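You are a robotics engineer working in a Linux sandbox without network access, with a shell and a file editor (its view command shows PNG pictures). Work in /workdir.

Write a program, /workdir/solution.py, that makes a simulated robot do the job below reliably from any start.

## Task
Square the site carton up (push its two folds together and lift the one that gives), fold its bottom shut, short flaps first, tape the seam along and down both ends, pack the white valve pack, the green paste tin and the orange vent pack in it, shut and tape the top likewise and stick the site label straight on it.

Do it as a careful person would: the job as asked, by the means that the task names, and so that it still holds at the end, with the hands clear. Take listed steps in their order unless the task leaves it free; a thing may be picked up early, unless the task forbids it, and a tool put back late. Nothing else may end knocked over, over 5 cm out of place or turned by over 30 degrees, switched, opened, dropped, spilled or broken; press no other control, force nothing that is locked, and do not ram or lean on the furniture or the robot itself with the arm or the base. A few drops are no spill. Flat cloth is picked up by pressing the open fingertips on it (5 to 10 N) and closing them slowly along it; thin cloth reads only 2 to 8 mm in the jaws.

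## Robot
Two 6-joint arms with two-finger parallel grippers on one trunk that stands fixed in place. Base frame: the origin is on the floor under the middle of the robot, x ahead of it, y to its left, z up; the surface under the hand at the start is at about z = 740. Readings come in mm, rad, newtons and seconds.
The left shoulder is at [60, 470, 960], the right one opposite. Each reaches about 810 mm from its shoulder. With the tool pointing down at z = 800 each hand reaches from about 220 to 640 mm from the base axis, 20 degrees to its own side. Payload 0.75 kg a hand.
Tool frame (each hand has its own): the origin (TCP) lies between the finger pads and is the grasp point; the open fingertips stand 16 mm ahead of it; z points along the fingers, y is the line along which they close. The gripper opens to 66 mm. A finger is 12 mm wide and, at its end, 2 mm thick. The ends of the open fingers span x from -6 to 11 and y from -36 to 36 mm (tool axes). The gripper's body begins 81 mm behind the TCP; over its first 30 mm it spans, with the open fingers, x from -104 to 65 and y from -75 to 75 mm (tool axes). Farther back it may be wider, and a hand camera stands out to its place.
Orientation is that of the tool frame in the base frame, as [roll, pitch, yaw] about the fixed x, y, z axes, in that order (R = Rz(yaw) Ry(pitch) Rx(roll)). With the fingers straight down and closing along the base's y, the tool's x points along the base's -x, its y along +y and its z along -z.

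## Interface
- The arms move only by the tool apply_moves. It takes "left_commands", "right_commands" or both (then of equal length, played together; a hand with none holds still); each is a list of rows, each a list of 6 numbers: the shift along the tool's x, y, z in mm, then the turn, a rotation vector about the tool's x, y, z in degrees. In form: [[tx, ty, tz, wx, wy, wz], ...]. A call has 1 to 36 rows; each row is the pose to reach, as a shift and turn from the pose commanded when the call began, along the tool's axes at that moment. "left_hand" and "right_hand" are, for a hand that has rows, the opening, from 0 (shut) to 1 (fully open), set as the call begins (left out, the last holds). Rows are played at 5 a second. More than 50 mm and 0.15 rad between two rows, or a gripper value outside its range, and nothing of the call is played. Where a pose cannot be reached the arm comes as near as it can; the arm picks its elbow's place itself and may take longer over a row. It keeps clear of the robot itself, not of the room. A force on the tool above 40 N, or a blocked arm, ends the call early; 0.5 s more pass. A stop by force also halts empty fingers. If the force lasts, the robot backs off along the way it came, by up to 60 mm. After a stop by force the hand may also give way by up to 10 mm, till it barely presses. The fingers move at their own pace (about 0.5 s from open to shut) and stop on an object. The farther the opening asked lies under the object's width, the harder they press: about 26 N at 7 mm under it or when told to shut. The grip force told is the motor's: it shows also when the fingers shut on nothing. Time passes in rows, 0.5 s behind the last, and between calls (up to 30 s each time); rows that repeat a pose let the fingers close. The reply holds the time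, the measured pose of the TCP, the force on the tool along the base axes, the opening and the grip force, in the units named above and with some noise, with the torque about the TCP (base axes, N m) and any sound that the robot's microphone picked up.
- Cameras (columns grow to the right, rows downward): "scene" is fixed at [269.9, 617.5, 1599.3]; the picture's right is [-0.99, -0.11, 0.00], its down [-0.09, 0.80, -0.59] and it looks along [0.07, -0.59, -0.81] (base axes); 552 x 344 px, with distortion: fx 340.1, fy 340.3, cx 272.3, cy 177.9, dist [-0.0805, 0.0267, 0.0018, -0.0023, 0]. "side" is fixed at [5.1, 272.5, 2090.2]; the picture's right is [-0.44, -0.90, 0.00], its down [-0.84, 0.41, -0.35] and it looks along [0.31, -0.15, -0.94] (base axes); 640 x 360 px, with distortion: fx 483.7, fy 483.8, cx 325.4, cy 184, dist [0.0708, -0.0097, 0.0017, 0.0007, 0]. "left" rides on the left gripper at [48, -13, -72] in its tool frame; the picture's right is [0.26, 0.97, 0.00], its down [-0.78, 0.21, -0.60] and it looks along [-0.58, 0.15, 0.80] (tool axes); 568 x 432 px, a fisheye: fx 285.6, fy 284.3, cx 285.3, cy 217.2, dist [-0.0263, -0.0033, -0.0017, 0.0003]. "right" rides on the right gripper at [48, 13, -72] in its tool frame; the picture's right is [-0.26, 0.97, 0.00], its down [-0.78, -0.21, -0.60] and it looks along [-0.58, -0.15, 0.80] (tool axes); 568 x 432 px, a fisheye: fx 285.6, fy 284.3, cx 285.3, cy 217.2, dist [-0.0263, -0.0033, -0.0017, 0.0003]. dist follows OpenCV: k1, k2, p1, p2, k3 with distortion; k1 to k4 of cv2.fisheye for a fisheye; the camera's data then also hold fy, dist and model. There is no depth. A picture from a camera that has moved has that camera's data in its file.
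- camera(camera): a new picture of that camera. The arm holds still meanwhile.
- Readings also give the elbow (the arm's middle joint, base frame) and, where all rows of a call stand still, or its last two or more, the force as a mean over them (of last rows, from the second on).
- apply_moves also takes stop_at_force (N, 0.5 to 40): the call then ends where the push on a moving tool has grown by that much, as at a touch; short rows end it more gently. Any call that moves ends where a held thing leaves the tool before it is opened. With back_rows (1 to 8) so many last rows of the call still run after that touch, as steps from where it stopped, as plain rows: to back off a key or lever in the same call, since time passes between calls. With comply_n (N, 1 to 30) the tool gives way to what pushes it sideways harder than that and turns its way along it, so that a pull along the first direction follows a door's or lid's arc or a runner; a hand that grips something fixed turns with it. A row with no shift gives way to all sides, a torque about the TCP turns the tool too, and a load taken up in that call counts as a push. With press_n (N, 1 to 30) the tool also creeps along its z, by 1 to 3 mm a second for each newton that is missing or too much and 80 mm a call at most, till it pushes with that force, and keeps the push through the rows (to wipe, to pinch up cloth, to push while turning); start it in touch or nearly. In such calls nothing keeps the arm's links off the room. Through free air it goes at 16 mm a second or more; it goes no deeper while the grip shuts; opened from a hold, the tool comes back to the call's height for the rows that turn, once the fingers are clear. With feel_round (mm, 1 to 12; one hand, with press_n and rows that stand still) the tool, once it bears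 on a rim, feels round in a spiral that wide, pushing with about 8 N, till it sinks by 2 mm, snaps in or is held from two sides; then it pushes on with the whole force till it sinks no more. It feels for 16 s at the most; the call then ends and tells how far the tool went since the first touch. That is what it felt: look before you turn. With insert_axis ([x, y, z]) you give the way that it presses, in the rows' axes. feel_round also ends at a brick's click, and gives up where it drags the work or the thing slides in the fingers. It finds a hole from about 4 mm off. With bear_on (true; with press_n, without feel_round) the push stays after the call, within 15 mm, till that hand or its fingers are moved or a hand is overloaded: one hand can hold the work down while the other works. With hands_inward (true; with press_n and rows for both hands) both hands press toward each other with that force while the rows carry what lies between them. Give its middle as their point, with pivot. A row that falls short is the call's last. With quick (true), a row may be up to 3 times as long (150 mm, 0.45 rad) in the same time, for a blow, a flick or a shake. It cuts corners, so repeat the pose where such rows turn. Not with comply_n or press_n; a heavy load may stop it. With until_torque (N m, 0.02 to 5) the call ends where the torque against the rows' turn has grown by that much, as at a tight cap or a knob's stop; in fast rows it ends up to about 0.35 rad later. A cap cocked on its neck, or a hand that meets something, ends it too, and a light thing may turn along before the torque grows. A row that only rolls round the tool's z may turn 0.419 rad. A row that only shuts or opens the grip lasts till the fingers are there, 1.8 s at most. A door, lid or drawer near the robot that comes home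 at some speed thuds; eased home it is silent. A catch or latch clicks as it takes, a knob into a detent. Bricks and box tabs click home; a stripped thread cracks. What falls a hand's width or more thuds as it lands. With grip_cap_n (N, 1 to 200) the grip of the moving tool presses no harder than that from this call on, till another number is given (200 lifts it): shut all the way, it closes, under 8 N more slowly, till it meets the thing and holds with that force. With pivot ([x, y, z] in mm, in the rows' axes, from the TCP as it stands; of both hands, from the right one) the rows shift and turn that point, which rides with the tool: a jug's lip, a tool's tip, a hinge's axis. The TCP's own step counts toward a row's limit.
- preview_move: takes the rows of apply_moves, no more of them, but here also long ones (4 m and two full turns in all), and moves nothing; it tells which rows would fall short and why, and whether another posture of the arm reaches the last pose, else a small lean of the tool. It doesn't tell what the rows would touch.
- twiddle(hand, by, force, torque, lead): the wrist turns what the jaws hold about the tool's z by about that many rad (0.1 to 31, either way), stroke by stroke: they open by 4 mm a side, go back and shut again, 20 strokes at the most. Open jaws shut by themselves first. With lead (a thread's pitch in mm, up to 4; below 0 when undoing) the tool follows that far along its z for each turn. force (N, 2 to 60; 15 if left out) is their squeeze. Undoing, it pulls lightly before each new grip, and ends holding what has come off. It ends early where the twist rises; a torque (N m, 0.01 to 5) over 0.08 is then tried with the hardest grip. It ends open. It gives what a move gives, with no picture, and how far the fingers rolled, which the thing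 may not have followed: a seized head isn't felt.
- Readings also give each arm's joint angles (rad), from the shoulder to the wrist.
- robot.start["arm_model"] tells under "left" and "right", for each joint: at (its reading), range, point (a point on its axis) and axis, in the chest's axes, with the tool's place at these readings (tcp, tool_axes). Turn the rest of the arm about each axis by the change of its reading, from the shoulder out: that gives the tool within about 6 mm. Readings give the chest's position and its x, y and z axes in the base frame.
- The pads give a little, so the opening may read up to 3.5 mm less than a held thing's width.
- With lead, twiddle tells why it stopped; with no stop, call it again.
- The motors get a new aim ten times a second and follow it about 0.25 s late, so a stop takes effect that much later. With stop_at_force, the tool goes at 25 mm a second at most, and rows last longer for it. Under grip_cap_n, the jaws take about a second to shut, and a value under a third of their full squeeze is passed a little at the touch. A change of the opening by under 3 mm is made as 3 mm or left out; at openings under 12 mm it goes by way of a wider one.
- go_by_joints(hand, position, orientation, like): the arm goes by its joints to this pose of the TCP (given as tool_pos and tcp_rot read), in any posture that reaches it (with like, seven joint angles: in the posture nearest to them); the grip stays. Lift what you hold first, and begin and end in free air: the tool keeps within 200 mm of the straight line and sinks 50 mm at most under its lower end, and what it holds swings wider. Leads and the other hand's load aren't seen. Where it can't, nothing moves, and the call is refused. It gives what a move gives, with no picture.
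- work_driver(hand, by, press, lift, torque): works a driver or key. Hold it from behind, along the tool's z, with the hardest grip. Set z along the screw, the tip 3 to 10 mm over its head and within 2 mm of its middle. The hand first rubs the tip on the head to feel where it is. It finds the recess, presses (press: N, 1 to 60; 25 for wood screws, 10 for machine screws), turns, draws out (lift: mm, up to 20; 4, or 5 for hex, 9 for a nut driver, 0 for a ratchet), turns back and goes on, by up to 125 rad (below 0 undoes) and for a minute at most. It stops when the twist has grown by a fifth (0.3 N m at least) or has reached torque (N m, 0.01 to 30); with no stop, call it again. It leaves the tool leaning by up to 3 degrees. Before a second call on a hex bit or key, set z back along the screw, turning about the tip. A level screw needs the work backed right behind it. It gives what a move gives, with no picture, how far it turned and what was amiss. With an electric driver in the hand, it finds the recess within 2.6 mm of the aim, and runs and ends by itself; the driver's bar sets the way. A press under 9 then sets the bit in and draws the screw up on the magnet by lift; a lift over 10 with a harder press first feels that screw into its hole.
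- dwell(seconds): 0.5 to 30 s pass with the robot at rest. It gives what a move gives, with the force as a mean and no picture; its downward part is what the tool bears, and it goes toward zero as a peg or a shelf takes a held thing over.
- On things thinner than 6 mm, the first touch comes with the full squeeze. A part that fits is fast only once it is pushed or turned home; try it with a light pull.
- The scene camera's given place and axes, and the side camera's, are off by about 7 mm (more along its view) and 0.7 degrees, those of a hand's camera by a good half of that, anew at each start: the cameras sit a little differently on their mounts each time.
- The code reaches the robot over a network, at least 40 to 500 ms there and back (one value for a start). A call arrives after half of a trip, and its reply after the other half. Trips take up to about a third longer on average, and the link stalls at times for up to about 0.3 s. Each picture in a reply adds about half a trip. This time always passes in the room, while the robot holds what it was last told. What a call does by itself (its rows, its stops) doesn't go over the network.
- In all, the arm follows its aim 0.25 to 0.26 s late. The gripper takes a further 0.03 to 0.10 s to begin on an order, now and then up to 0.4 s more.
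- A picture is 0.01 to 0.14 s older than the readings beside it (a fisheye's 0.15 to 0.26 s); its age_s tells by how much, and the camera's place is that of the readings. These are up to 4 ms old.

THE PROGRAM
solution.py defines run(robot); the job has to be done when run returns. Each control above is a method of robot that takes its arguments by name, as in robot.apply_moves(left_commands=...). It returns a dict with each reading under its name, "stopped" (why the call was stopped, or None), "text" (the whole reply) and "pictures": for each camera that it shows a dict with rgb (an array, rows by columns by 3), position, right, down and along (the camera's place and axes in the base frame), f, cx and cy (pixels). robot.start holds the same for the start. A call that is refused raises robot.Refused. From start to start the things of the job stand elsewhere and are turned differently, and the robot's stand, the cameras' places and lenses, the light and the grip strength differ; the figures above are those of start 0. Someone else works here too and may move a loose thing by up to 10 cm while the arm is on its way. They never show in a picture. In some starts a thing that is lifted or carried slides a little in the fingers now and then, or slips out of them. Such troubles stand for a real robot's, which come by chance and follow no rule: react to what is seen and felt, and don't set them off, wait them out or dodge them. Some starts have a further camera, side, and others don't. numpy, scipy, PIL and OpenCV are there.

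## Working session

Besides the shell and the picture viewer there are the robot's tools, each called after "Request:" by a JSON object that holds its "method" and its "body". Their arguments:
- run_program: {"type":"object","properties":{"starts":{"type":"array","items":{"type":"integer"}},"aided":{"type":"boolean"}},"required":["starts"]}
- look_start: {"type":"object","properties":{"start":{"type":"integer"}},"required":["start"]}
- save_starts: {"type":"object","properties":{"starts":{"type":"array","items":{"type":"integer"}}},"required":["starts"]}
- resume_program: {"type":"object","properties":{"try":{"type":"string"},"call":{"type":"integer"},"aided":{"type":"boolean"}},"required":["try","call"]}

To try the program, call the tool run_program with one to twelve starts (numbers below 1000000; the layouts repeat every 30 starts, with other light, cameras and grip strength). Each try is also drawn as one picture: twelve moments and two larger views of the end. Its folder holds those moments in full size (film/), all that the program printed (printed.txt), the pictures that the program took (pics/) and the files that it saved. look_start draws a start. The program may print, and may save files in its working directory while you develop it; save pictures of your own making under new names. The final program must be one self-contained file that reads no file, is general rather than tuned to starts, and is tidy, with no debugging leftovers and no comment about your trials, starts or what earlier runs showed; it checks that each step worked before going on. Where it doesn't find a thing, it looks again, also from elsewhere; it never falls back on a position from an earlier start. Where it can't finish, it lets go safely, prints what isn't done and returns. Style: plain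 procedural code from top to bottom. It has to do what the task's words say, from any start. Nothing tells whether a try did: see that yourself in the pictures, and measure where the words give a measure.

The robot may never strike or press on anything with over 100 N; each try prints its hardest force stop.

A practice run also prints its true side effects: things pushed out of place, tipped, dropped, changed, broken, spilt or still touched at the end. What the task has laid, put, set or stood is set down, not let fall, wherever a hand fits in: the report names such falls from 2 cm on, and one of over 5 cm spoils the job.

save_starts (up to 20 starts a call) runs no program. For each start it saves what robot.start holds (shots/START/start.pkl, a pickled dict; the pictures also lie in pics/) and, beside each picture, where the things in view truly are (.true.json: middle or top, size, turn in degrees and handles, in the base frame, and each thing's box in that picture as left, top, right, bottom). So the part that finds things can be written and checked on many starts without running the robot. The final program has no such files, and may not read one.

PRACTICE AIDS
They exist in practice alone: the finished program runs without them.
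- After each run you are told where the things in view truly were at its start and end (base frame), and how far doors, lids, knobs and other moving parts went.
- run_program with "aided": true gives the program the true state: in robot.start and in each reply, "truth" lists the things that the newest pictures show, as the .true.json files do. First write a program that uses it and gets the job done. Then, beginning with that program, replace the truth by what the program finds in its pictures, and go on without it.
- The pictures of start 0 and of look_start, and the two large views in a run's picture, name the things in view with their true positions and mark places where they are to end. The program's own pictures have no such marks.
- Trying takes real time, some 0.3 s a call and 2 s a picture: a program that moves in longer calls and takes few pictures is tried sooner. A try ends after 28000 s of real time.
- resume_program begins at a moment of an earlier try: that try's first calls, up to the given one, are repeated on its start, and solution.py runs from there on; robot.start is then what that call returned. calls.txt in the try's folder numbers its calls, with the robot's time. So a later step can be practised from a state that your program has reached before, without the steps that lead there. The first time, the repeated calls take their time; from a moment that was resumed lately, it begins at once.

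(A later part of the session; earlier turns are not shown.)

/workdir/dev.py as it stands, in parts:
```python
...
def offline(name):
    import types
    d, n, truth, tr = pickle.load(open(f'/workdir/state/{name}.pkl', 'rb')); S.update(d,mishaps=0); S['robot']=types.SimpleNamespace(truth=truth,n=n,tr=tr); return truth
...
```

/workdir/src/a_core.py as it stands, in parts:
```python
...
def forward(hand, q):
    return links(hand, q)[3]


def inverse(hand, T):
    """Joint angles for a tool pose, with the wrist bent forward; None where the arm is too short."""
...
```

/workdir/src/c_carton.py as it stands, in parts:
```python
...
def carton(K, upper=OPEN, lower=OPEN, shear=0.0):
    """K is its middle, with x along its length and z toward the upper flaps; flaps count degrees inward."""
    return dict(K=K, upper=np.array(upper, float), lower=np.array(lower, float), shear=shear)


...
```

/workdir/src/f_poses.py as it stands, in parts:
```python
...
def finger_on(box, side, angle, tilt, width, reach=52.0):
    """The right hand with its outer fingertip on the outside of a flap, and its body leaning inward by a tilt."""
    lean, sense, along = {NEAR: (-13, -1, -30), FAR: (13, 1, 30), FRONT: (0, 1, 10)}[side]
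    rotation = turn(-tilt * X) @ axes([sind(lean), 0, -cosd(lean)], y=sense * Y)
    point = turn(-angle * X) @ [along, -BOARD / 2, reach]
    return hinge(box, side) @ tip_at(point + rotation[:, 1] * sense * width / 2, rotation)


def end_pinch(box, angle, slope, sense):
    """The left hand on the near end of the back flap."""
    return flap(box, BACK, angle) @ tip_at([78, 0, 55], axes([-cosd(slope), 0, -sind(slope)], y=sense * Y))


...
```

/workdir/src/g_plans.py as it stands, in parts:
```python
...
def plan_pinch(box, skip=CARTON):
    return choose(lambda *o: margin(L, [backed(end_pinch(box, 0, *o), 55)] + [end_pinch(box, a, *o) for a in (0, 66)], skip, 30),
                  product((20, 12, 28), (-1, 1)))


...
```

```bash
cd /workdir && cat src/i_goods.py src/j_square.py src/l_pack.py src/z_run.py
```

```text
# ---------------------------------------------------------------- handling the goods and the gun

BENCH_LENGTH = 1300.0


def on_bench(balls, inset):
    x, y = balls[:, 0], balls[:, 1]
    return x.min() > S["edge"] + inset and S["left edge"] - BENCH_LENGTH + inset < y.min() and y.max() < S["left edge"] - inset


def good_balls(name, T):
    return outline(shape(name, T)[:1], 20)


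def spread_for(name):
    return min(66, size_of(name)[1] + 17)


def rate_grip(hand, name, T, grip):
    """How well a hand takes a good that stands at T."""
    return margin(hand, [backed(T @ grip, 60), T @ grip, shifted(T @ grip, 30 * Z)], ("bench", name), spread_for(name))


def grips_for(name):
    """The hands and grips that can take a good where it stands; awkward ones only if no plain one has room."""
    slide, rated = {"valve pack": 22, "paste tin": 6, "vent pack": 9}[name], []
    for depth, roll, along in product((15, 11), (0, 10, -10), (0, slide, -slide)):
        for lean, hand, heading in product((0, 24, 12, 36, 48), (L, R), headings(name)):
            grip = good_grip(name, heading, lean, along, roll, depth)
            rated.append((rate_grip(hand, name, S["at"][name], grip) - abs(roll) / 3 + (depth - 15) / 2, hand, grip))
        if sum(rating > 12 for rating, hand, _ in rated if hand == L) > 3:
            break
    least = max(min(12, max(rating for rating, hand, _ in rated if hand == L) - 4), -6)
    return sum(([(hand, grip) for rating, h, grip in rated if h == hand and rating > least][:12] for hand in SIDE), [])


def take_good(hand, name, grip):
    """Pick a good up, where it has just been seen. Returns the tool's pose in its frame."""
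    travel(hand, backed(S["at"][name] @ grip, 60), grip={hand: spread_for(name)})
    if not still_there(name, hand):
        raise Trouble(f"the {name} is no longer where it was")
    T = S["at"][name] @ grip
    follow({hand: [backed(T, 25), T]}, 50)
    settle({hand: T})
    if abs(set_grip(hand, 0, 8, grip_cap_n=10) - size_of(name)[1] + 1) > 5:
        raise Trouble(f"the {name} was not caught squarely")
    taken = inv(S["at"][name]) @ tool(hand)
    taken = taken @ pose((inv(taken) @ grip)[1, 3] * Y)
    del S["room"][name]
    carry(hand, good_balls(name, inv(taken)), 1.0)
    S["in hand"] = (hand, name, taken)
    follow({hand: [shifted(T, 30 * Z)]}, 50)
    return taken


def check_hold():
    hand, name, _ = S["in hand"]
    if opening(hand) < 12:
        raise Trouble(f"the {name} has slipped out of the fingers")


def release():
    """Open the hand that holds a thing, which is then where the hand has brought it."""
    hand, name, taken = S.pop("in hand")
    T = tool(hand) @ inv(taken)
    set_grip(hand, 54 if name == "tape gun" else spread_for(name), grip_cap_n=200)
    carry(hand)
    note(name, placed(*T[:2, 3], yaw_of(T)))


def set_down(place):
    """Lower the thing in the hand onto the bench, and lift the hand off."""
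    hand, _, taken = S["in hand"]
    T = place @ taken
    check_hold()
    follow({hand: [shifted(T, 8 * Z)]}, 50)
    follow({hand: [shifted(T, -1 * Z)]}, 20, push={hand: -1.5 * Z})
    release()
    follow({hand: [shifted(T, 65 * Z)]}, 70)
    set_grip(hand, 66, 1)


def move_good(name, suits):
    """Take a good to the nearest free place that suits. False if no hand can do so at present."""
    T, things, grips = S["at"][name], room(("bench", "stand", name)), grips_for(name)
    spots = sorted(product(np.arange(S["edge"] + 40, 620, 20), range(-120, 560, 20)), key=lambda p: np.hypot(*(p - T[:2, 3])))
    for (x, y), spin in product(spots, (0, 25, -25, 50, -50, 75, -75, 100, -100, 125, -125)) if grips else ():
        place = placed(x, y, yaw_of(T) + spin)
        balls = good_balls(name, place)
        if on_bench(balls, 10) and distance(balls, things) > 30 and suits(place):
            rating, (hand, grip) = choose(lambda hand, grip: rate_grip(hand, name, place, grip), grips, 10)
            if rating >= 10:
                travel(hand, shifted(place @ take_good(hand, name, grip), 30 * Z), speed=130)
                set_down(place)
                return True
    return False


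def make_room(zones):
    """Move the goods and the gun out of some blocks. Returns the goods that have to stay in them."""
    def clear(name, T, by):
        return distance(good_balls(name, T), zones) > by

    while blocking := [name for name in GOODS if not clear(name, S["at"][name], 0)]:
        for name in blocking:
            see(name)
            if clear(name, S["at"][name], 0) or move_good(name, lambda T: clear(name, T, 15)):
                break
        else:
            break
    G = S["at"]["tape gun"]
    if distance(moved(G, GUN_BALLS), zones) < 0 or rate_gun(G, GUN_GRIP) < 10:
        take_gun()
        places = product(np.arange(S["edge"] + 130, 600, 25), range(-720, -440, 25), (15, 25, 5))
        places = sorted(places, key=lambda p: np.hypot(*(p[:2] - G[:2, 3])) + abs(p[2] - 15))
        lay_gun([placed(*p) for p in places], lambda T: min(distance(moved(T, GUN_BALLS), zones) + 5, rate_gun(T, GUN_GRIP)))
    return set(blocking)


def rate_gun(G, grip):
    return margin(R, [shifted(G @ grip, rise * Z) for rise in (0, 70)], ("bench", "tape gun"), 54)


def take_gun():
    """Pick the gun up by its handle; where the wrist needs it, the hand comes askew and the jaws turn the gun."""
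    def askew(skew):
        G = S["at"]["tape gun"]
        return turned(G, at(G, GUN_GRIP[:3, 3]), skew * Z)

    see("tape gun", (R,))
    _, (slant, skew) = choose(lambda slant, skew: rate_gun(askew(skew), gun_grip(slant)),
                              product((45, 39, 33), (0, 5, -5, 9, -9)), 8)
    travel(R, shifted(askew(skew) @ gun_grip(slant), 70 * Z), grip={R: 54})
    if not still_there("tape gun", R):
        raise Trouble("the tape gun is no longer where it was")
    T = askew(skew) @ gun_grip(slant)
    follow({R: [shifted(T, 35 * Z), T]}, 50)
    settle({R: T}, 1)
    if abs(set_grip(R, 0, 5, grip_cap_n=200) - 22) > 4:
        raise Trouble("the tape gun's handle was missed")
    S.setdefault("gun home", S["at"]["tape gun"])
    del S["room"]["tape gun"]
    S["gun slant"], views = slant, [look(R)]
    S["gun parallax"] = fit(lambda p: shape("tape gun", tool(R) @ pose(p) @ inv(gun_grip(slant))), [0, 0, 0], [5, 5, 5], views, (), 20, 8)[0]
    hold_gun(gun_grip(51))
    follow({R: [shifted(T, 70 * Z)]}, 40)


def hold_gun(taken):
    S["in hand"] = (R, "tape gun", taken)
    carry(R, moved(inv(taken), GUN_BALLS), 4.0, at(inv(taken), [15, -5, 29]), at(inv(taken), ROLLER))


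def see_held_gun(views):
    """Find how the gun lies in the jaws, which it turns in under its own weight."""
    check_hold()
    taken = S["in hand"][2]

    def varied(p):
        return shifted(turned(taken, taken[:3, 3], p[3:]), p[:3])

    tries = [fit(lambda p: shape("tape gun", tool(R) @ pose(S["gun parallax"]) @ inv(varied(p))), [along, 0, 0, 0, droop, 0],
                 [4, 0.5, 1.5, 1.5, 6, 0.7], views, (), 20, 8) for along, droop in ((0, 0), (0, 8), (0, -8), (-12, -8), (12, 0))]
    numbers, share, _ = max(tries, key=lambda t: t[1] - 0.002 * np.linalg.norm(t[0]))
    if share > 0.4:
        hold_gun(varied(numbers))
    return share > 0.4


def lay_gun(places, suits=lambda T: 99):
    """Lay the gun down at the first of some places that has room and suits."""
    def rate(T):
        balls = moved(T, GUN_BALLS)
        return worst((lambda: 99 if on_bench(balls[7:], 25) and on_bench(balls, -25) else -99, lambda: suits(T),
                      lambda: distance(balls, room(("bench", "stand"))), lambda: rate_gun(T, gun_grip(S["gun slant"]))))

    _, (place,) = choose(rate, [(T,) for T in places], 18)
    travel(R, shifted(place @ gun_grip(S["gun slant"]), 70 * Z), speed=120)
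    see_held_gun([look(R)])
    S["in hand"] = (R, "tape gun", pose(S["in hand"][2][:3, 3], gun_grip(S["gun slant"])[:3, :3]))
    set_down(place)


def around(T):
    """Places close to one, the closest first."""
    options = sorted(product((0, 14, -14, 24), (0, -14, 14), (0, 6, -6, 12, -12)), key=lambda d: np.hypot(*d[:2]) + 2 * abs(d[2]))
    return [placed(T[0, 3] + dx, T[1, 3] + dy, yaw_of(T) + spin) for dx, dy, spin in options]


# ---------------------------------------------------------------- squaring the carton and standing it up

def drag_flat(places, alongs):
    """Lead the flat carton through some places under the open fingertips of one hand or both."""
    ways = {hand: plan_press(hand, places, options)[1] for hand, options in alongs.items()}
    for hand, way in ways.items():
        travel(hand, shifted(way[0], 110 * Z), then=way * (len(ways) == 1), grip={hand: 66 if len(ways) == 1 else 58})
    if not still_there("flat carton", R):
        raise Trouble("the flat carton is no longer where it was")
    press = {hand: -8 * Z for hand in ways}
    follow({hand: [shifted(way[0], 12 * Z)] for hand, way in ways.items()}, 90)
    follow({hand: way[:1] for hand, way in ways.items()}, 30, push={hand: 0 * Z for hand in ways})
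    bear(press)
    follow({hand: way[1:] for hand, way in ways.items()}, 45, push=press)
    follow({hand: [shifted(way[-1], (way[-1] - tool(hand))[:3, 3] * [1, 1, 0])] for hand, way in ways.items()}, 30, push=press)
    for hand in ways:
        S["aim"][hand] = joints(hand)
    bear({hand: 0 * Z for hand in ways})
    follow({hand: [shifted(tool(hand), 50 * Z)] for hand in ways}, 70)
    note("flat carton", places[-1])


def plan_squaring(F, K, skip):
    """The flat carton's way to a place where it can be squared: slid there, or slid, turned and slid again."""
    rating, (G,) = plan_flat(F, K, skip)
    plans = [(rating + 4, [G])]
    for by in np.array([-70, -80, -60]) - yaw_of(F) if rating < 12 else ():
        first, (P,) = plan_turn(F, by, skip)
        Q = turning(P, by)[-1]
        second, (G,) = plan_flat(Q, K, skip)
        plans.append((min(first + 5, second), [P, Q, G]))
    return max(plans, key=lambda plan: plan[0])[1]


def prepare_squaring():
    """Clear the goods and the gun out of the way, and bring the flat carton to where it has room."""
    loose = {*MOVABLE, "tape gun"}
    for attempt in range(8):
        K = S["work"] = plan_work(STILTS, loose)
        zones = [block(placed(K[0, 3] - 10, K[1, 3] + 15, 0), [420, 400, 400]), block(plan_packing(loose), [290, 240, 400])]
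        F = see("flat carton")
        way = [F] if rate_flat(F, K, loose) > 12 - 2 * attempt else plan_squaring(F, K, loose)
        swept = [between(a, b, t) for a, b in zip([F] + way, way) for t in (0.25, 0.5, 0.75, 1) if way[0] is not F]
        fixed = make_room(zones + [block(W, [410, 290, 400]) for W in swept] + [block(way[-1], [670, 290, 400], [-35, 0, 0])])
        if loose & fixed:
            loose -= fixed
        elif way[0] is F:
            return
        elif len(way) > 1 and np.hypot(*(way[0] - F)[:2, 3]) < 20:
            drag_flat([between(F, way[1], t) for t in np.linspace(0, 1, 5)], {L: (-120, -150), R: (100,)})
        elif np.hypot(*(way[0] - F)[:2, 3]) > 3:
            drag_flat([F, way[0]], {R: (0, 40, 80)})
    raise Trouble("the flat carton could not be brought to a place with room to square it")


def open_fold(rise):
    """Push the flat carton's folds together and lift the right one. True if it gave."""
    B = front_wall(S["at"]["flat carton"])
    stop = plan_stop(B)[1]
    travel(L, shifted(stop_finger(B, *stop, 14), 90 * Z), grip={L: 0})
    travel(R, shifted(fold_push(B, 2, 14), 90 * Z), grip={R: 24})
    if not still_there("flat carton", R):
        raise Trouble("the flat carton is no longer where it was")
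    B = front_wall(S["at"]["flat carton"])
    floor = {L: stop_finger(B, *stop, 12), R: fold_push(B, 2, 34, 1.1 - fold_line(2)[2])}
    follow({hand: [shifted(T, 8 * Z)] for hand, T in floor.items()}, 70)
    follow({hand: [shifted(T, -3 * Z)] for hand, T in floor.items()}, 15, push={hand: -1.5 * Z for hand in SIDE})
    low = {hand: np.clip((tool(hand) - T)[2, 3], -4, 4) for hand, T in floor.items()}

    def right(angle, back=0.0):
        return fold_push(B, angle, back, rise + low[R])

    def squeeze(newtons):
        return {L: newtons * B[:3, 0] - 1.5 * Z, R: -newtons * B[:3, 0]}

    follow({R: [shifted(right(2, 30), 12 * Z)]}, 40)
    follow({R: [shifted(right(2, 8), 3 * Z)]}, 30)
    follow({L: [shifted(stop_finger(B, *stop), low[L] * Z)], R: [right(2)]}, 15, push=squeeze(1))
    bear(squeeze(6))
    follow({R: [right(11)]}, 25, push=squeeze(6))
    for share in (0.5, 0.67, 0.84, 1):
        bear(squeeze(share * hardest_squeeze(B)), 5)
    follow({R: [right(20), right(35)]}, 30, push=squeeze(9))
    spans = [np.linalg.norm(at(tool(R), TIP) - at(tool(L), TIP)), np.linalg.norm(at(right(35), TIP) - at(stop_finger(B, *stop), TIP))]
    print("spans", *spans)
    if abs(spans[0] - spans[1] + 5) > 13:
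        follow({R: [right(20), right(2)]}, 30, push=squeeze(5))
        bear(squeeze(0))
        follow({L: [floor[L], shifted(floor[L], 60 * Z)], R: [right(2, 12), shifted(right(2, 12), 60 * Z)]}, 60)
        return False
    del S["at"]["flat carton"], S["room"]["flat carton"]
    follow({R: [right(a) for a in (45, 57, 69, 80)]}, 45, push=squeeze(3))
    follow({R: [right(a) for a in (67, 54, 41, 28)]}, 45, push=squeeze(0))
    follow({L: [floor[L], shifted(floor[L], 60 * Z)], R: [right(28, 20), backed(right(28, 20), 50)]}, 60)
    note_carton(lying(B, 28))
    return True


def fold_over():
    """Take the raised fold between the right fingers and bring it so far over that the tube springs back square."""
    box = S["carton"]
    start, B = box["shear"] + 90, lying_on(box)
    stop = plan_stop(B)[1]
    travel(L, shifted(stop_finger(B, *stop, 25), 30 * Z), grip={L: 0})
    follow({L: [shifted(stop_finger(B, *stop, 12), 3 * Z), shifted(stop_finger(B, *stop, 1), 1.5 * Z)]}, 40)
    travel(R, fold_fork(B, start, 45), grip={R: 24})
    follow({R: [fold_fork(B, start, 8)]}, 40)
    way = np.linspace(start, max(start, 84), 7)
    follow({R: [fold_fork(B, a, b) for a, b in zip(way, (4, 3, 2, 1, 0, 0, 0))]}, 40, push={R: -2 * B[:3, 0] - 2 * Z})
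    bear({R: -(12 * Z + 3 * B[:3, 0]) * (1 if start < 60 else 0.4)})
    follow({L: [shifted(stop_finger(B, *stop, 14), 8 * Z), shifted(stop_finger(B, *stop, 50), 110 * Z)]}, 80)
    travel(L, PARKED, grip={L: 66})
    follow({R: [fold_fork(B, a) for a in (92, 100, 108)]}, 40, push={R: -7 * Z})
    follow({R: [fold_fork(B, a) for a in (118, 128, 138)]}, 40, push={R: -4 * Z})
    follow({R: [fold_fork(B, a) for a in np.linspace(138, 96, 7)[1:]]}, 40, push={R: -2 * Z})
    withdraw(R, 30, 40, 50)
    note_carton(lying(B, 90))


def square_up():
    """Open the flat carton into a tube, and fold that over till it stays square."""
    for _ in range(14):
        if "flat carton" in S["at"]:
            S["pushes"] = S.get("pushes", 0) + 1
            if S["pushes"] > 1:
                prepare_squaring()
            open_fold((2.7, 1.2, 0.0, 1.8)[S["pushes"] % 4])
            continue
        B = lying_on(S["carton"])
        box = see_carton(S["carton"], play_mm=20, others=[lying(B, angle) for angle in (2, 28, 60, 90)])
        if box["shear"] > -5 - 5 * S.get("overfolds", 0):
            return
        if box["shear"] < -78:
            del S["room"]["carton"]
            note("flat carton", placed(*at(lying_on(box), 75 * X)[:2], yaw_of(box["K"])))
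        else:
            fold_over()
            S["overfolds"] = min(S.get("overfolds", 0) + 1, 3)
    raise Trouble("the carton could not be squared up")


def stand_up():
    """Take the lying tube by its upper near flap and the wall behind that, and stand it with that end up."""
    box = tube = S.setdefault("tube", S["carton"])
    for k in range(4):
        if k or S["mishaps"]:
            box = see_carton(S["carton"], others=[carton(S["work"]), tube])
        if box["K"][2, 2] > 0.5:
            return
        carry_carton(box, *raising_way(box, S["work"], *plan_raising(box, S["work"])[1]))
    raise Trouble("the carton does not stand")


def pinch(hand):
    if not 1.2 < set_grip(hand, 0, 4, grip_cap_n=200) < 7:
        raise Trouble("the carton's flap was missed")


def carry_carton(box, entry, carrying, leaving):
    travel(R, entry[0], then=entry + carrying + leaving, grip={R: 36})
    settle({R: entry[0]})
    follow({R: entry[1:]}, 50)
    pinch(R)
    carry(R, np.zeros((0, 4)))
    follow({R: carrying[:-2]}, 90)
    follow({R: carrying[-2:]}, 35, push={R: -1 * Z})
    set_grip(R, 30)
    carry(R)
    note_carton(dict(box, K=carrying[-1] @ inv(entry[-1]) @ box["K"]))
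    follow({R: leaving}, 70)


def place_carton(rate, seen=False):
    """See that the standing carton is at a place that is rated well, or else take it to the work place by a long flap."""
    for attempt in range(4):
        box = S["carton"] if seen and attempt == 0 else see_carton(S["carton"])
        off = gap(box["K"], S["work"])
        if rate(box["K"]) > 15 - 4 * attempt or np.hypot(*off[:2]) < 7 and abs(off[5]) < 2.5:
            return box
        carry_carton(box, *plan_shift(box, S["work"])[1])
    raise Trouble("the carton could not be put in place")


# ---------------------------------------------------------------- turning the carton over

def turn_over():
    """Squeeze the carton between both hands by two upright edges, and roll it over onto its taped end."""
    if "ways up" in S and min(see_carton(S["carton"], play_mm=22, others=S["ways up"])["lower"]) > 80:
        return
    box = place_carton(lambda K: plan_flip(K)[0], seen=True)
    poses = flipping(box["K"], *plan_flip(box["K"])[1])
    S["ways up"] = [box, carton(upright(poses[-1]), OPEN, SHUT)]
    ways = {hand: plan_edge(hand, poses)[1] for hand in SIDE}

    def squeeze(K, newtons, down=0.0):
        return {hand: -s * newtons * K[:3, :3] @ DIAGONAL - down * Z for hand, s in SIDE.items()}

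    for hand, way in ways.items():
        travel(hand, way[0], grip={hand: 66})
    follow({hand: way[1:2] for hand, way in ways.items()}, 40, push=squeeze(poses[0], 0))
    bear(squeeze(poses[0], 15), 5)
    for hand in SIDE:
        carry(hand, np.zeros((0, 4)))
    for k in range(1, len(poses)):
        follow({hand: [way[k + 1]] for hand, way in ways.items()}, 90 if k < len(poses) - 1 else 30, push=squeeze(poses[k], 15))
    for hand in SIDE:
        carry(hand)
    bear(squeeze(poses[-1], 7, 3))
    bear(squeeze(poses[-1], 0), 5)
    follow({hand: way[-1:] for hand, way in ways.items()}, 50)
    see_carton(S["ways up"][1], play_mm=22, flaps=(12, 12, 12, 12))


# ---------------------------------------------------------------- packing

def plan_taking(name, T):
    return choose(lambda heading: rate_grip(R, name, T, packing_grip(name, heading)), product(headings(name)))


def pack(name):
    """Bring a good within the right hand's reach, and set it on the carton's floor."""
    S["work"] = plan_packing(MOVABLE)
    place_carton(lambda K: 99 if np.hypot(*(K - S["work"])[:2, 3]) < 15 and abs(yaw_of(K) - yaw_of(S["work"])) < 6 else 0)
    for _ in range(5):
        rating, (heading,) = plan_taking(name, see(name))
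        if rating > 6:
            break
        if not move_good(name, lambda T: plan_taking(name, T)[0] > 14):
            raise Trouble(f"the {name} cannot be brought within reach")
    take_good(R, name, packing_grip(name, heading))
    box = S["carton"]
    inward, outward = stowing(box["K"], name, 38 * (sind(box["upper"][NEAR]) - sind(box["upper"][FAR])))
    travel(R, inward[0], then=inward, speed=150)
    settle({R: inward[0]})
    check_hold()
    follow({R: inward[1:3]}, 60)
    settle({R: inward[2]})
    follow({R: inward[3:4]}, 40)
    follow({R: inward[4:]}, 25, push={R: -1.5 * Z})
    release()
    del S["room"][name]
    follow({R: outward}, 60)
    set_grip(R, 66, 1)


# ---------------------------------------------------------------- the label

def stick_label():
    """Peel the label off the feeder, lay it on the carton's top beside the seam and dab it down."""
    K = place_carton(lambda K: plan_label(K)[0])["K"]
    see("feeder", (L,))
    (skew,) = plan_label(K)[1]
    travel(L, peeling(skew)[0], grip={L: 24})
    settle({L: peeling(skew)[0]}, 1)
    follow({L: peeling(skew)[1:2]}, 30)
    settle({L: peeling(skew)[1]}, 1)
    set_grip(L, 0, 4, grip_cap_n=200)
    follow({L: peeling(skew)[2:]}, 30)
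    carry(L, lattice([0, 15, 25], [-35, 0, 35], [30, 70, 110], 10))
    travel(L, laying(K, -28, 80, skew), speed=130)
    settle({L: laying(K, -28, 80, skew)})
    follow({L: [laying(K, x, height, skew) for x, height in ((-28, 50), (-36, 35), (-42, 18), (-44, 6))]}, 25)
    carry(L)

    def dab(x, y, rise=0.0):
        return K @ tip_at([x, 34 + y, HEIGHT / 2 + 1 + rise], axes([0, 0.2, -1], x=-Y))

    press_down(R, dab(25, 0), 6, 0)
    set_grip(L, 7)
    follow({L: [laying(K, -74, 6, skew)]}, 20)
    follow({L: [laying(K, -104, 30, skew)]}, 40)
    travel(L, PARKED, grip={L: 66})
    for x, y in ((0, 0), (-38, 0), (-42, 24), (0, 26), (42, 24), (42, -24), (0, -26), (-42, -24)):
        ease_off(R, 14)
        follow({R: [dab(x, y, 14)]}, 80)
        follow({R: [dab(x, y)]}, 40, push={R: 0 * Z})
        bear({R: -8 * Z})
    ease_off(R, 60)


# ---------------------------------------------------------------- the job

def put_gun_back():
    if np.abs(gap(S["at"]["tape gun"], S["gun home"])).max() > 20:
        take_gun()
        lay_gun(around(S["gun home"]))


def park():
    for hand in SIDE:
        travel(hand, PARKED, grip={hand: 66})


STEPS = (("look the bench over", take_stock), ("make room", prepare_squaring),
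         ("square the carton up", square_up), ("stand it up", stand_up),
         ("fold its bottom shut", lambda: shut_end(138)), ("tape the bottom", lambda: tape_shut(138)), ("turn it over", turn_over),
         *((f"pack the {name}", lambda name=name: pack(name)) for name in GOODS),
         ("fold its top shut", lambda: shut_end(130)), ("tape the top", lambda: tape_shut(130)), ("stick the label on", stick_label),
         ("put the tape gun back", put_gun_back), ("clear the hands", park))


def lift_clear(hand):
    """Take a hand away from what it touches: straight up out of the carton, or else back along its fingers."""
    T = tool(hand)
    inside = "carton" in S and (np.abs(at(inv(S["carton"]["K"]) @ T, TIP)) < [105, 70, 50]).all()
    withdraw(hand, *((0, 170) if inside else (70, 60)), 50)


def let_go():
    """After a mishap: stop pushing, put down what is still held, and take both hands clear."""
    if any(S["push"][hand].any() for hand in SIDE):
        bear({hand: 0 * Z for hand in SIDE})
    take_readings(S["robot"].dwell(seconds=1.5))
    for hand in SIDE:
        trust_reading(hand)
    holder, name, taken = S.get("in hand", (None, None, None))
    if holder and opening(holder) < 12:
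        del S["in hand"]
        S["at"][name] = placed(*(tool(holder) @ inv(taken))[:2, 3], yaw_of(S["at"][name]))
        holder = None
    for hand in SIDE:
        if hand != holder:
            carry(hand)
            set_grip(hand, min(66, opening(hand) + 24), grip_cap_n=200)
            if np.abs(joints(hand) - PARKED).max() > 0.1:
                lift_clear(hand)
    if holder:
        withdraw(holder, 0, 170 if name in GOODS and "carton" in S else 40)
        if name in GOODS:
            travel(holder, shifted(S["at"][name] @ taken, 30 * Z), speed=130)
            set_down(S["at"][name])
        else:
            lay_gun(around(S["at"][name]))
    park()


def attempt(step):
    """Do a step; after a mishap, free the hands and begin it anew from what is then seen."""
    for S["mishaps"] in range(4):
        try:
            return step()
        except (Trouble, S["robot"].Refused) as trouble:
            print("Mishap:", trouble)
            for _ in range(3):
                try:
                    let_go()
                    break
                except (Trouble, S["robot"].Refused) as further:
                    print("While letting go:", further)
    raise Trouble("too many mishaps")


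def run(robot):
    begin(robot)
    for k, (name, step) in enumerate(STEPS):
        try:
            attempt(step)
        except Trouble:
            print("Not done:", "; ".join(name for name, _ in STEPS[k:]))
            return
    print("The carton is packed, taped and labelled.")
```

```bash
cd /workdir && cat dev.py && cat tools/stub.sh tools/brief.sh tools/sq.sh tools/ed.py tools/build.py; df -h . | tail -1; du -sh runs
```

```text
"""development harness: loads src/*.py into one namespace, logs calls, saves checkpoints for resume"""
import glob, pickle, os, json, sys, time, traceback
for _f in sorted(glob.glob('/workdir/src/*.py')):
    exec(compile(open(_f).read(), _f, 'exec'), globals())
np.set_printoptions(precision=1, suppress=True, linewidth=200)
NM={'flat carton':'site carton','feeder':'site label','tape gun':'blue tape gun','leaflet':'carton leaflet','valve pack':'white valve pack','paste tin':'green paste tin','vent pack':'orange vent pack'}
LOG=[None]
def log(*a):
    s=' '.join(f'{x:.1f}' if isinstance(x,float) else str(x) for x in a)
    if LOG[0]: LOG[0].write(f"{S['robot'].n:4d} {s}\n"); LOG[0].flush()
    else: print(s)
SKIP=('play','follow','swing','g','bear','set_grip','where','<lambda>','<listcomp>','go','run','settle','look','<module>','wrapped')
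def where():
    return '/'.join([f.name for f in traceback.extract_stack() if f.name not in SKIP and '/workdir/src' in f.filename][-2:])
class Counted:
    def __init__(s, robot, n=0): s.r = robot; s.n = n; s.start = robot.start; s.Refused = robot.Refused; s.truth = {}; s.note(robot.start); s.fresh=[]
    def note(s, r):
        for t in r.get('truth') or []: s.truth[t['name']] = dict(t, call=s.n)
    def __getattr__(s, k):
        f = getattr(s.r, k)
        def g(**kw):
            s.n += 1; os.makedirs('replies',exist_ok=True)
            if s.n<=REPLAY[1]:
                src=os.path.realpath(f'/workdir/runs/{REPLAY[0]}/replies/{s.n}.pkl'); kind,r=pickle.load(open(src,'rb')); os.symlink(src,f'replies/{s.n}.pkl')
                assert kind==k,f'replay differs at {s.n}: {kind} was recorded, {k} is asked'
            else:
                r = f(**kw); r={a:b for a,b in r.items() if a!='pictures' or k=='camera'}; pickle.dump((k,r),open(f'replies/{s.n}.pkl','wb'))
            s.note(r); s.fresh = r.get('truth') or s.fresh
            if r.get('stopped'): log('  [stopped:', r['stopped'][:90], where(), ']')
            extra = [l[:150] for l in r.get('text', '').split('\n') if l and not l.startswith(('clock', 'left_', 'right_', 'chest', 'taken', 'left joints', 'right joints','stop','heard: rip'))]
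            if extra: log('  [', extra, where(), ']')
            fr=[x for x in traceback.extract_stack() if '/workdir/src' in x.filename and x.name not in SKIP]
            t=f"{s.n} {k[:6]} {fr[-1].name if fr else ''}:{fr[-1].lineno if fr else ''} "+(kw.get('camera') or '')
            for h in SIDE:
                if h+'_commands' in kw: t+=f" {h[0].upper()}{len(kw[h+'_commands'])} {np.array(r[h+'_tool_pos']).round()} F{np.array(r[h+'_force']).round()} w{r[h+'_grip_width']}"
            open('trace.txt','a').write(t+' '+' '.join(l for l in r.get('text','').split('\n') if l.startswith('heard'))+'\n')
            return r
        return g
REPLAY=['',0]
def live(): return S['robot'].n>=REPLAY[1]
def checkpoint(name):
    r = S['robot']; d = {k: v for k, v in S.items() if k != 'robot'}; tr = os.path.basename(os.getcwd())
    pickle.dump((d, r.n, r.truth, tr), open(f'/workdir/state/{name}.pkl', 'wb')); log('CHECKPOINT', name, tr, r.n)
def offline(name):
    import types
    d, n, truth, tr = pickle.load(open(f'/workdir/state/{name}.pkl', 'rb')); S.update(d,mishaps=0); S['robot']=types.SimpleNamespace(truth=truth,n=n,tr=tr); return truth
def restore(robot, name):
    truth=offline(name); S['robot'] = Counted(robot, S['robot'].n); S['robot'].truth = {**truth, **S['robot'].truth}
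def surveyed(n):
    T=offline(f'cal{n}'); S.update(pickle.load(open(f'/workdir/data/found{n}.pkl','rb')))
    for h in SIDE: carry(h)
    return T
def startno(): return int(os.getcwd().split('start')[-1].split('_')[0])
def tru(name): return S['robot'].truth[name]
def truthpose(T,name):
    t=T.get(NM[name])
    if not t: return None
    G=placed(*t['centre'][:2],t['yaw'])
    return {'flat carton':G@pose(75*X),'feeder':G@spun(90*Z),'leaflet':G@spun(90*Z)@pose(-96*X)}.get(name,G)
def frame_fit():
    """rigid map from the truth's frame to mine, from the things found in the survey"""
    P=[(truthpose(S['robot'].truth,n)[:3,3],S['at'][n][:3,3]) for n in THINGS if n!='leaflet' and NM[n] in S['robot'].truth]
    a,b=np.array(P).transpose(1,0,2)
    S['frame']=placed(*least_squares(lambda p:(at(placed(*p,0),a)-b)[:,:2].ravel(),np.zeros(3),loss='soft_l1').x,0)
def mine(p): return at(S.get('frame',np.eye(4)),p)
def peek(cams=('scene',)):
    for c in cams: S['robot'].camera(camera=c)
def carton_error(box,age=4):
    """truth minus model: shift, turn, true upper flaps, true shear"""
    T=S['robot'].truth; H={(s,e):hinge(box,s,e)[:3,3] for s in range(4) for e in(1,-1)}; a=[]; b=[]; up=np.full(4,np.nan); low=up.copy()
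    for n,t in T.items():
        if n.endswith('flap') and t['call']>=S['robot'].n-age:
            p=mine(t['pivot']); k=min(H,key=lambda k:np.linalg.norm(H[k]-p)); a.append(H[k]); b.append(p); (up if k[1]>0 else low)[k[0]]=t['now']
    if len(a)<3: return None
    a,b=np.array(a),np.array(b); Rm=Rotation.align_vectors(b-b.mean(0),a-a.mean(0))[0].as_matrix()
    d=b.mean(0)+Rm@(box['K'][:3,3]-a.mean(0))-box['K'][:3,3]
    w=[T[k] for k in('site carton left wall','site carton right wall') if k in T]
    return d,angles(Rm),up,low,max(w,key=lambda t:t['call'])['now']-90
def true_K(box):
    e=carton_error(box); return pose(box['K'][:3,3]+e[0],turn(e[1])@box['K'][:3,:3])
def carton_report(box,label=''):
    e=carton_error(box); K=box['K']
    if e: log(label,'K',K[:3,3].round(),round(yaw_of(K)),'err',e[0],e[1],'upper',box['upper'].round(),'true',e[2].round(),'shear %.0f/%.0f'%(box['shear'],e[4]))
    else: log(label,'K',K[:3,3].round(),round(yaw_of(K)),'upper',box['upper'].round(),'shear %.0f'%box['shear'])
def gun_true():
    t=tru('blue tape gun'); R0=(tool(R)@inv(S['in hand'][2]))[:3,:3]; c=np.array(t['centre']); h=np.array(t['handles'][0])-c
    def res(w):
        M=turn(w)@R0
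        return np.r_[(M@[-93,-18,0]-h)/0.5,(np.degrees(np.arccos(np.clip(M[2,2],-1,1)))-t['tilt'])/0.4,wrap(yaw_of(M)-t['yaw'])*np.hypot(*M[:2,0])/0.4,w/50]
    return S['frame']@pose(c,turn(least_squares(res,np.zeros(3)).x)@R0)@pose(-29*Z)
def wrap_fn(name,after):
    f=globals()[name]
    def wrapped(*a,**k):
        r=f(*a,**k)
        try: after(r,*a,**k)
        except Exception as e: log('   (report failed',name,repr(e)[:80],')')
        return r
    globals()[name]=wrapped
def spy(*names):
    """after each live move made directly by these functions, take a picture and log the truth"""
    def after(r,paths,*a,**k):
        fr=[x for x in traceback.extract_stack() if '/workdir/src' in x.filename and x.name not in SKIP]
        if fr[-1].name not in names: return
        if not live() and pickle.load(open(f"/workdir/runs/{REPLAY[0]}/replies/{S['robot'].n+1}.pkl",'rb'))[0]!='camera': return
        peek(); T=S['robot'].truth; t=T['site carton']; e=carton_error(S['carton'],0) if 'carton' in S and fr[-1].name!='open_fold' else None
        s=f"   {fr[-1].name}:{fr[-1].lineno}"+''.join(f" {h[0].upper()} lag{gap(forward(h,S['aim'][h]),tool(h))[:3]} F{force(h).round()} w{opening(h)}" for h in paths)
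        w=max((T[k] for k in('site carton left wall','site carton right wall')),key=lambda t:t['call'])['now']
        if e and fr[-1].name!='fold_over': s+=f" K{e[0].round()}{e[1].round()} up{e[2].round()} sh{e[4]:.0f}"
        else: s+=f" C{t['centre']} y{t['yaw']} t{t['tilt']} wall {w}"
        if S.get('in hand',(0,0))[1]=='tape gun' and 'carton' in S and T['blue tape gun']['call']==S['robot'].n:
            K=true_K(S['carton']) if e else S['carton']['K']; G=inv(K)@gun_true(); s+=f" roller{at(G,ROLLER)} pitch {np.degrees(np.arctan2(-G[2,0],G[2,1])):.0f} yaw {np.degrees(np.arcsin(G[1,0])):.0f} seam{(inv(S['carton']['K'])@S.get('seam',K))[[0,2],3]}"
        log(s)
    wrap_fn('play',after)
def watch():
    def a_fit(r,box,views,*a,**k):
        S['share']=r[1]; os.path.exists(f"fit{S['robot'].n}.pkl") or pickle.dump((box,[{k:v for k,v in w.items() if k not in('tones','clear')} for w in views],a,k,{k:v for k,v in S.items() if k!='robot'},S['robot'].truth,S['robot'].n),open(f"fit{S['robot'].n}.pkl",'wb'))
    wrap_fn('fit_carton',a_fit)
    wrap_fn('see_carton',lambda r,*a,**k:carton_report(r,f"{where().split('/')[-1]} share {S['share']:.2f}"))
    def a_see(r,name,*a,**k):
        T=S['at'][name]; G=truthpose(S['robot'].truth,name) if S['robot'].fresh else None
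        log(where().split('/')[-1],name,r is not False,T[:2,3].round(),round(yaw_of(T)),*(('err',(mine(G[:3,3])-T[:3,3])[:2],float(wrap(yaw_of(S['frame']@G)-yaw_of(T),180))) if G is not None else ()))
    wrap_fn('see',a_see); wrap_fn('still_there',a_see)
    def a_gun(r,*a):
        G=tool(R)@inv(S['in hand'][2]); log('held gun',r,'off grip',gap(GUN_GRIP,S['in hand'][2]),*(('roller err',at(gun_true(),ROLLER)-at(G,ROLLER)) if S['robot'].fresh else ()))
    wrap_fn('see_held_gun',a_gun)
    f=globals()['let_go']
    def noted_let_go():
        e=sys.exc_info()[1]; log('   AT',' < '.join(f'{f.name}:{f.lineno}' for f in traceback.extract_tb(e.__traceback__)[::-1] if f.name not in SKIP)); peek(); f()
    globals()['let_go']=noted_let_go
def go(robot,first=0,last=99,tag='s',source=None,before=None,replay=('',0),retry=False):
    """run the steps first..last with a checkpoint after each"""
    REPLAY[:]=replay; n=startno(); LOG[0]=open('log.txt','w'); globals()['print']=log
    if first==0: begin(Counted(robot))
    elif source=='cal':
        surveyed(n); t=S['robot']; S['robot']=Counted(robot,t.n); S['robot'].truth=t.truth; frame_fit()
    else: restore(robot,source or f'{tag}{n}_{first}')
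    watch()
    if before: before()
    for k in range(first,min(last+1,len(STEPS))):
        log('==',k,STEPS[k][0],'t=%.0f'%S['reply']['clock'])
        try: attempt(STEPS[k][1]) if retry else STEPS[k][1]()
        except Exception as e:
            log('FAILED',repr(e),' < '.join(f'{f.name}:{f.lineno}' for f in traceback.extract_tb(e.__traceback__)[::-1] if f.name!='wrapped')); peek(); return
        if k==0 and S['robot'].truth: frame_fit()
        checkpoint(f'{tag}{n}_{k+1}')
    log('END t=%.0f'%S['reply']['clock'])
def replay_view(tr,n):
    rep=lambda k:pickle.load(open(f'/workdir/runs/{tr}/replies/{k}.pkl','rb'))[1]
    r=S['robot']; S['robot']=type('R',(),dict(dwell=lambda s,**k:rep(n-1),camera=lambda s,**k:rep(n)))()
    v=look(list(rep(n)['pictures'])[0]); S['robot']=r
    for t in rep(n).get('truth') or []: r.truth[t['name']]=dict(t,call=n)
    return v
def why(hand,poses,skip=(),width=None):
    out=[]
    for T in poses:
        q=inverse(hand,T)
        if q is None: out.append('far'); continue
        b=arm_balls(hand,q,width); d={n:distance(b,bl) for n,bl in S['room'].items() if n not in skip}
        j=np.argmin(np.minimum(q-LOW,HIGH-q)); d[f'ease(q{j+1},q3={np.degrees(q[2]):.0f},q5={np.degrees(q[4]):.0f})']=3*ease(q); n=min(d,key=d.get); out.append(f'{n}:{d[n]:.0f}')
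    return ' '.join(out)
def survey_views(n):
    T=offline(f'cal{n}'); V=pickle.load(open(f'/workdir/data/views{n}.pkl','rb')); S['white']={}
    for v in V:
        if 'arms' not in v: v['arms']=np.vstack([arm_balls(h,v['read']+S['offset'][h] if v['name']==h else PARKED,66) for h in SIDE])
    balance(V); return T,V
def draw(view,parts,zoom=1,others=[]):
    im=view['rgb'][:,:,::-1].copy(); im[uncovered(view)==0]//=2; im[uncovered(view)==0,0]+=50; im=cv2.resize(im,None,fx=zoom,fy=zoom,interpolation=cv2.INTER_CUBIC)
    r=rim_profiles(parts,view,others,3,6.)
    if r:
        for p,f in zip(r['pixels'],r['free']): cv2.circle(im,tuple(int(x) for x in (p+.5)*zoom),1,(0,255,0) if f else (255,0,255),-1)
    return cv2.rotate(im,cv2.ROTATE_180)
def sheet(ims,cols=3,w=480,out='/workdir/view/a.png'):
    sys.path.insert(0, '/workdir/tools'); from mont import mont
    mont(ims, out, cols, w)
#!/bin/bash
printf "import sys; sys.path.insert(0,'/workdir')\nfrom dev import *\ndef run(robot): go(robot,$1)\n" > /workdir/solution.py; cat /workdir/solution.py | tail -1
#!/bin/bash
# brief.sh TRY : the noteworthy log lines of each start
for d in /workdir/runs/$1_start*; do echo "## $(basename $d) $(grep -c . $d/trace.txt) calls; $(grep '== ' $d/log.txt | tail -1)"; grep -E "FAILED|Mishap: [^s]|While|   AT|stopped|heard|Tape:|Label|Packed|spans|END|report failed" $d/log.txt | sed -E 's/ +/ /g; s/np.float64//g; s/stopped: stopped in //; s/; the commanded[a-z ]* / /; s/\(the reading//' | cut -c1-${W:-170} | head -${N:-14}; done
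#!/bin/bash
sed -E 's/ +/ /g; s/\[ /[/g; s/\. / /g; s/\.\]/]/g; s/-0([] ])/0\1/g; s/np.float64//g' | cut -c1-${W:-170}
import os; os.chdir('/workdir')
def sub(p,a,b):
    p='src/'+p+'.py' if '.' not in p else p; s=open(p).read(); assert a in s,(p,a); open(p,'w').write(s.replace(a,b))
def cut(p,a,b,new):
    p='src/'+p+'.py' if '.' not in p else p; s=open(p).read(); i=s.index(a); j=s.index(b,i) if b else len(s); open(p,'w').write(s[:i]+new+s[j:])
import glob
s=''.join(open(f).read() for f in sorted(glob.glob('/workdir/src/*.py')))
open('/workdir/solution.py','w').write(s); compile(s,'solution.py','exec'); print(len(s.split('\n')),'lines')
/dev/vda        252G  5.2G   77G   7% /
2.9G	runs
```

```bash
cd /workdir && cat src/e_things.py
```

```text
# ---------------------------------------------------------------- finding the things

# Each thing's parts (size, colour, middle, corners), in a frame that lies on the bench under it.
THINGS = {
    "flat carton": [((372, 254, 9), "card", (0, 0, 4.5), 4)],
    "feeder": [((114, 76, 1), "white", (0, 0, 75.2), 4), ((110, 120, 74), "slate", (32, 0, 37), 4)],
    "tape gun": [((133, 21, 30), "blue", (-87, -18, 29), 4), ((74, 74, 1), "blue", (34, 8, 53.5), 20),
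                 ((110, 110, 48), "tape", (34, 8, 29), 24), ((25, 25, 50), "dark", (141, -50, 29), 12)],
    "leaflet": [((50, 420, 1), "white", (25, 0, 0), 4)],
    "valve pack": [((95, 48, 38), "pale", (0, 0, 19), 4)],
    "paste tin": [((53, 53, 36), "green", (0, 0, 18), 16)],
    "vent pack": [((60, 42, 32), "orange", (0, 0, 16), 4), ((60, 13, 0.4), "pale", (0, 0, 32.2), 4)],
}
GOODS = ("valve pack", "paste tin", "vent pack")


def shape(name, T):
    if name == "leaflet":
        return [part(T @ spun(-61.3 * Y), (309, 420, 1), "white", (154.5, 0, 0))]
    return [part(T, *piece) for piece in THINGS[name]]


def stains(views, points, colour):
    """How much of a colour the pictures show at an array of points, and where any of them sees it."""
    total = weight = np.zeros(points.shape[:2])
    for view in views:
        both, inside = sampled(view, points, np.dstack([tones(view), uncovered(view)]))
        way = points - view["place"][:3, 3]
        share = inside * (both[..., 3] > 0.9) * (view["f"] * way[..., 2] / (way ** 2).sum(2)) ** 2
        total, weight = total + share * likeness(both[..., :3], colour), weight + share
    return (total / (weight + 1e-9)).astype(np.float32), weight > 0


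def spot(pieces, views, middle, span, yaws, allowed=None):
    """The likeliest places (x, y, yaw) for a thing, by the colours of its parts' tops."""
    corner, count = np.asarray(middle[:2]) - span, (np.full(2, 2) * span / 4).astype(int)
    rim = int(max(np.hypot(*size[:2]) / 2 + np.hypot(*centre[:2]) for size, _, centre, _ in pieces) / 4) + 5
    scores = np.zeros((len(yaws), count[1], count[0]))
    for size, colour, centre, corners in pieces:
        top = BENCH + centre[2] + size[2] / 2
        found = stains(views, grid([*(corner - 4 * rim), top], 4 * X, 4 * Y, *(count + 2 * rim)), colour)[0]
        for score, yaw in zip(scores, yaws):
            T, ring, _, _ = part(placed(0, 0, yaw), size, colour, centre, corners)
            inside = np.zeros((2 * rim + 1, 2 * rim + 1), np.float32)
            cv2.fillConvexPoly(inside, (4 * at(T, np.c_[ring, 0 * ring[:, 0]])[:, :2] + 16 * rim).astype(np.int32), 1, shift=4)
            around = cv2.dilate(inside, np.ones((9, 9))) - inside
            score += cv2.matchTemplate(found, inside / inside.sum() - around / around.sum(), cv2.TM_CCORR)
    points = grid([*corner, BENCH], 4 * X, 4 * Y, *count)
    if allowed:
        scores *= allowed(points)
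    best = []
    for _ in range(3):
        k, row, column = np.unravel_index(scores.argmax(), scores.shape)
        best.append((scores.max() / len(pieces), [*points[row, column, :2], yaws[k]]))
        scores *= np.linalg.norm(points - points[row, column], axis=2) > 30
    return best


def note(name, T):
    """Remember where a thing is, also as something to keep clear of."""
    S["at"][name] = T
    S["room"][name] = as_blocks(shape(name, T))
    if name == "tape gun":
        S["room"][name].append(block(T, [90, 56, 58], [108, -34, 29]))


def find(name, views, near=None, within=150):
    """Look for a thing in some pictures, near a place or all over the bench. True if it was found."""
    def allowed(points):
        free = points[..., 0] > S["edge"] - 10
        for other_name, T in S["at"].items():
            if other_name != name and other_name in THINGS and other_name != "leaflet":
                for size, _, centre, _ in THINGS[other_name]:
                    free &= (np.abs(at(inv(T), points) - centre)[..., :2] > np.array(size[:2]) / 2).any(2)
        return free & (points[..., 1] < S["left edge"])

    middle, span = ((570, -100), np.array([380, 700])) if near is None else (near[:3, 3], np.full(2, within))
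    yaws = {"paste tin": [0], "flat carton": range(-180, 0, 4), "leaflet": range(-40, 41, 4), "feeder": range(-72, 73, 6),
            "tape gun": range(-180, 180, 6)}.get(name, range(-90, 90, 10))
    tries = []
    for score, guess in spot(THINGS[name], views, middle, span, list(yaws), allowed):
        close = [view for view in views if in_picture(view, project(view, [*guess[:2], BENCH + 30]), -60)]
        close.sort(key=lambda view: np.linalg.norm(view["place"][:3, 3] - [*guess[:2], BENCH]))
        numbers, share, _ = fit(lambda p: shape(name, placed(*p)), guess, [20, 20, 0.01 if name == "paste tin" else 10],
                                close[:6], [name], 30 if name == "leaflet" else 14)
        tries.append((score + share, score, share, numbers))
    _, score, share, numbers = max(tries, key=lambda t: t[0])
    S["quality"] = (score, share, sorted(t[0] for t in tries)[-2])
    if score < 0.15 or share < 0.25:
        return False
    note(name, placed(*numbers))
    return True


def bench_edge(views, corner, outward, along, steps, length):
    """How far outward from a corner of the searched strip the bench ends: where it gets darker and colder."""
    points = grid([*corner, BENCH], 3 * outward, 8 * along, steps, length // 8)
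    drops = []
    for view in views:
        both, inside = sampled(view, points, np.dstack([tones(view), uncovered(view)]))
        level, shown = both[..., :3] @ [3, 0, 1], inside & (both[..., 3] > 0.9) & (likeness(both[..., :3], "card") < 0.5)
        drops.append(np.ma.masked_array(np.clip(level[:, :-3] - level[:, 3:], -0.4, 0.4), ~(shown[:, :-3] & shown[:, 3:])))
    drops = np.ma.concatenate(drops)
    return 3 * (np.argmax(drops.sum(0).filled(0) / (drops.count(0) + 40)) + 1.5)


def take_stock():
    """Survey the bench and find its edges and all things on it."""
    for _ in range(2):
        views = survey()
        balance(views)
        S["edge"] = 420 - bench_edge(views, (420, -550), -X, Y, 85, 900)
        S["left edge"] = 280 + bench_edge(views, (S["edge"] + 20, 280), Y, X, 130, 400)
        furnish(S["edge"])
        missing = [name for name in THINGS if not find(name, views)]
        if not missing:
            return
    raise Trouble("not found on the bench: " + ", ".join(missing))
```

```bash
cd /workdir && tail -12 runs/070_start8/log.txt | W=260 tools/sq.sh; cat > /tmp/t.py <<'E'
import sys; sys.path.insert(0,'/workdir')
from dev import *
for n in (8,0,7):
    offline(f's{n}_4'); box=carton(S['work']); K=box['K']
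    grip=plan_pinch(box)[1]
    for h,T in ((L,end_pinch(box,64,*grip)),(R,finger_on(box,FRONT,40,0,64,55))):
        q=inverse(h,T); d=gap(T,forward(h,q+sag(h,q,-K[:3,1])-sag(h,q)))
        print(n,h,K[:3,:3].T@d[:3],d[3:].round(2).tolist())
E
python3 /tmp/t.py
```

```text
 223 == 4 fold its bottom shut t=456
 241 fold_short share 0.88 K [452 -175 866] -32 err [0.9 -1 0.4] [0 0.1 0.2] upper [1 1 70 -3] true [0 1 71 -1] shear -2/-3
 260 fold_short share 0.88 K [458 -181 866] -35 err [0.8 -0.9 0.3] [0 0 -0.1] upper [70 0 70 -4] true [70 0 71 -1] shear -2/-3
 281 fold_back_flap share 0.81 K [466 -179 867] -34 err [2.7 0 -0.2] [-0.1 -0.1 -0.6] upper [88 63 87 -3] true [88 63 88 -1] shear 0/-1
 284 fold_front_flap:70 R lag[0 0 0] F[2 1 3] w66.0 K[3 0 0][0 0 -1] up[88 64 88 -1] sh-1
 286 fold_front_flap:71 R lag[6.1 -15.3 6.1] F[-12 -13 4] w66.0 K[28 22 0][0 0 7] up[89 65 87 12] sh-2
 290 fold_front_flap:74 R lag[-0.5 0.8 -0.8] F[2 1 3] w66.0 K[-1 45 -6][6 6 21] up[nan 89 86 2] sh-2
 292 fold_front_flap:75 R lag[-2.4 -0.4 -6.7] F[-7 -5 0] w66.0 K[-1 45 -6][6 6 21] up[nan 93 86 2] sh-2
 307 FAILED Trouble('the carton does not look as it should') see_carton:118 < fold_front_flap:76 < shut_end:120 < <lambda>:18 < go:141
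8 left [ 1.9  5.6 -0.1] [-0.0, 0.01, 0.6]
8 right [-1.1  0.8  0.1] [0.12, -0.07, 0.12]
0 left [ 2.1  4.7 -0.2] [0.01, 0.01, 0.56]
0 right [-0.6  0.6  0.2] [0.12, -0.08, 0.07]
7 left [ 2.1  4.7 -0.1] [0.0, 0.02, 0.56]
7 right [-0.6  0.6  0.2] [0.12, -0.08, 0.07]
```

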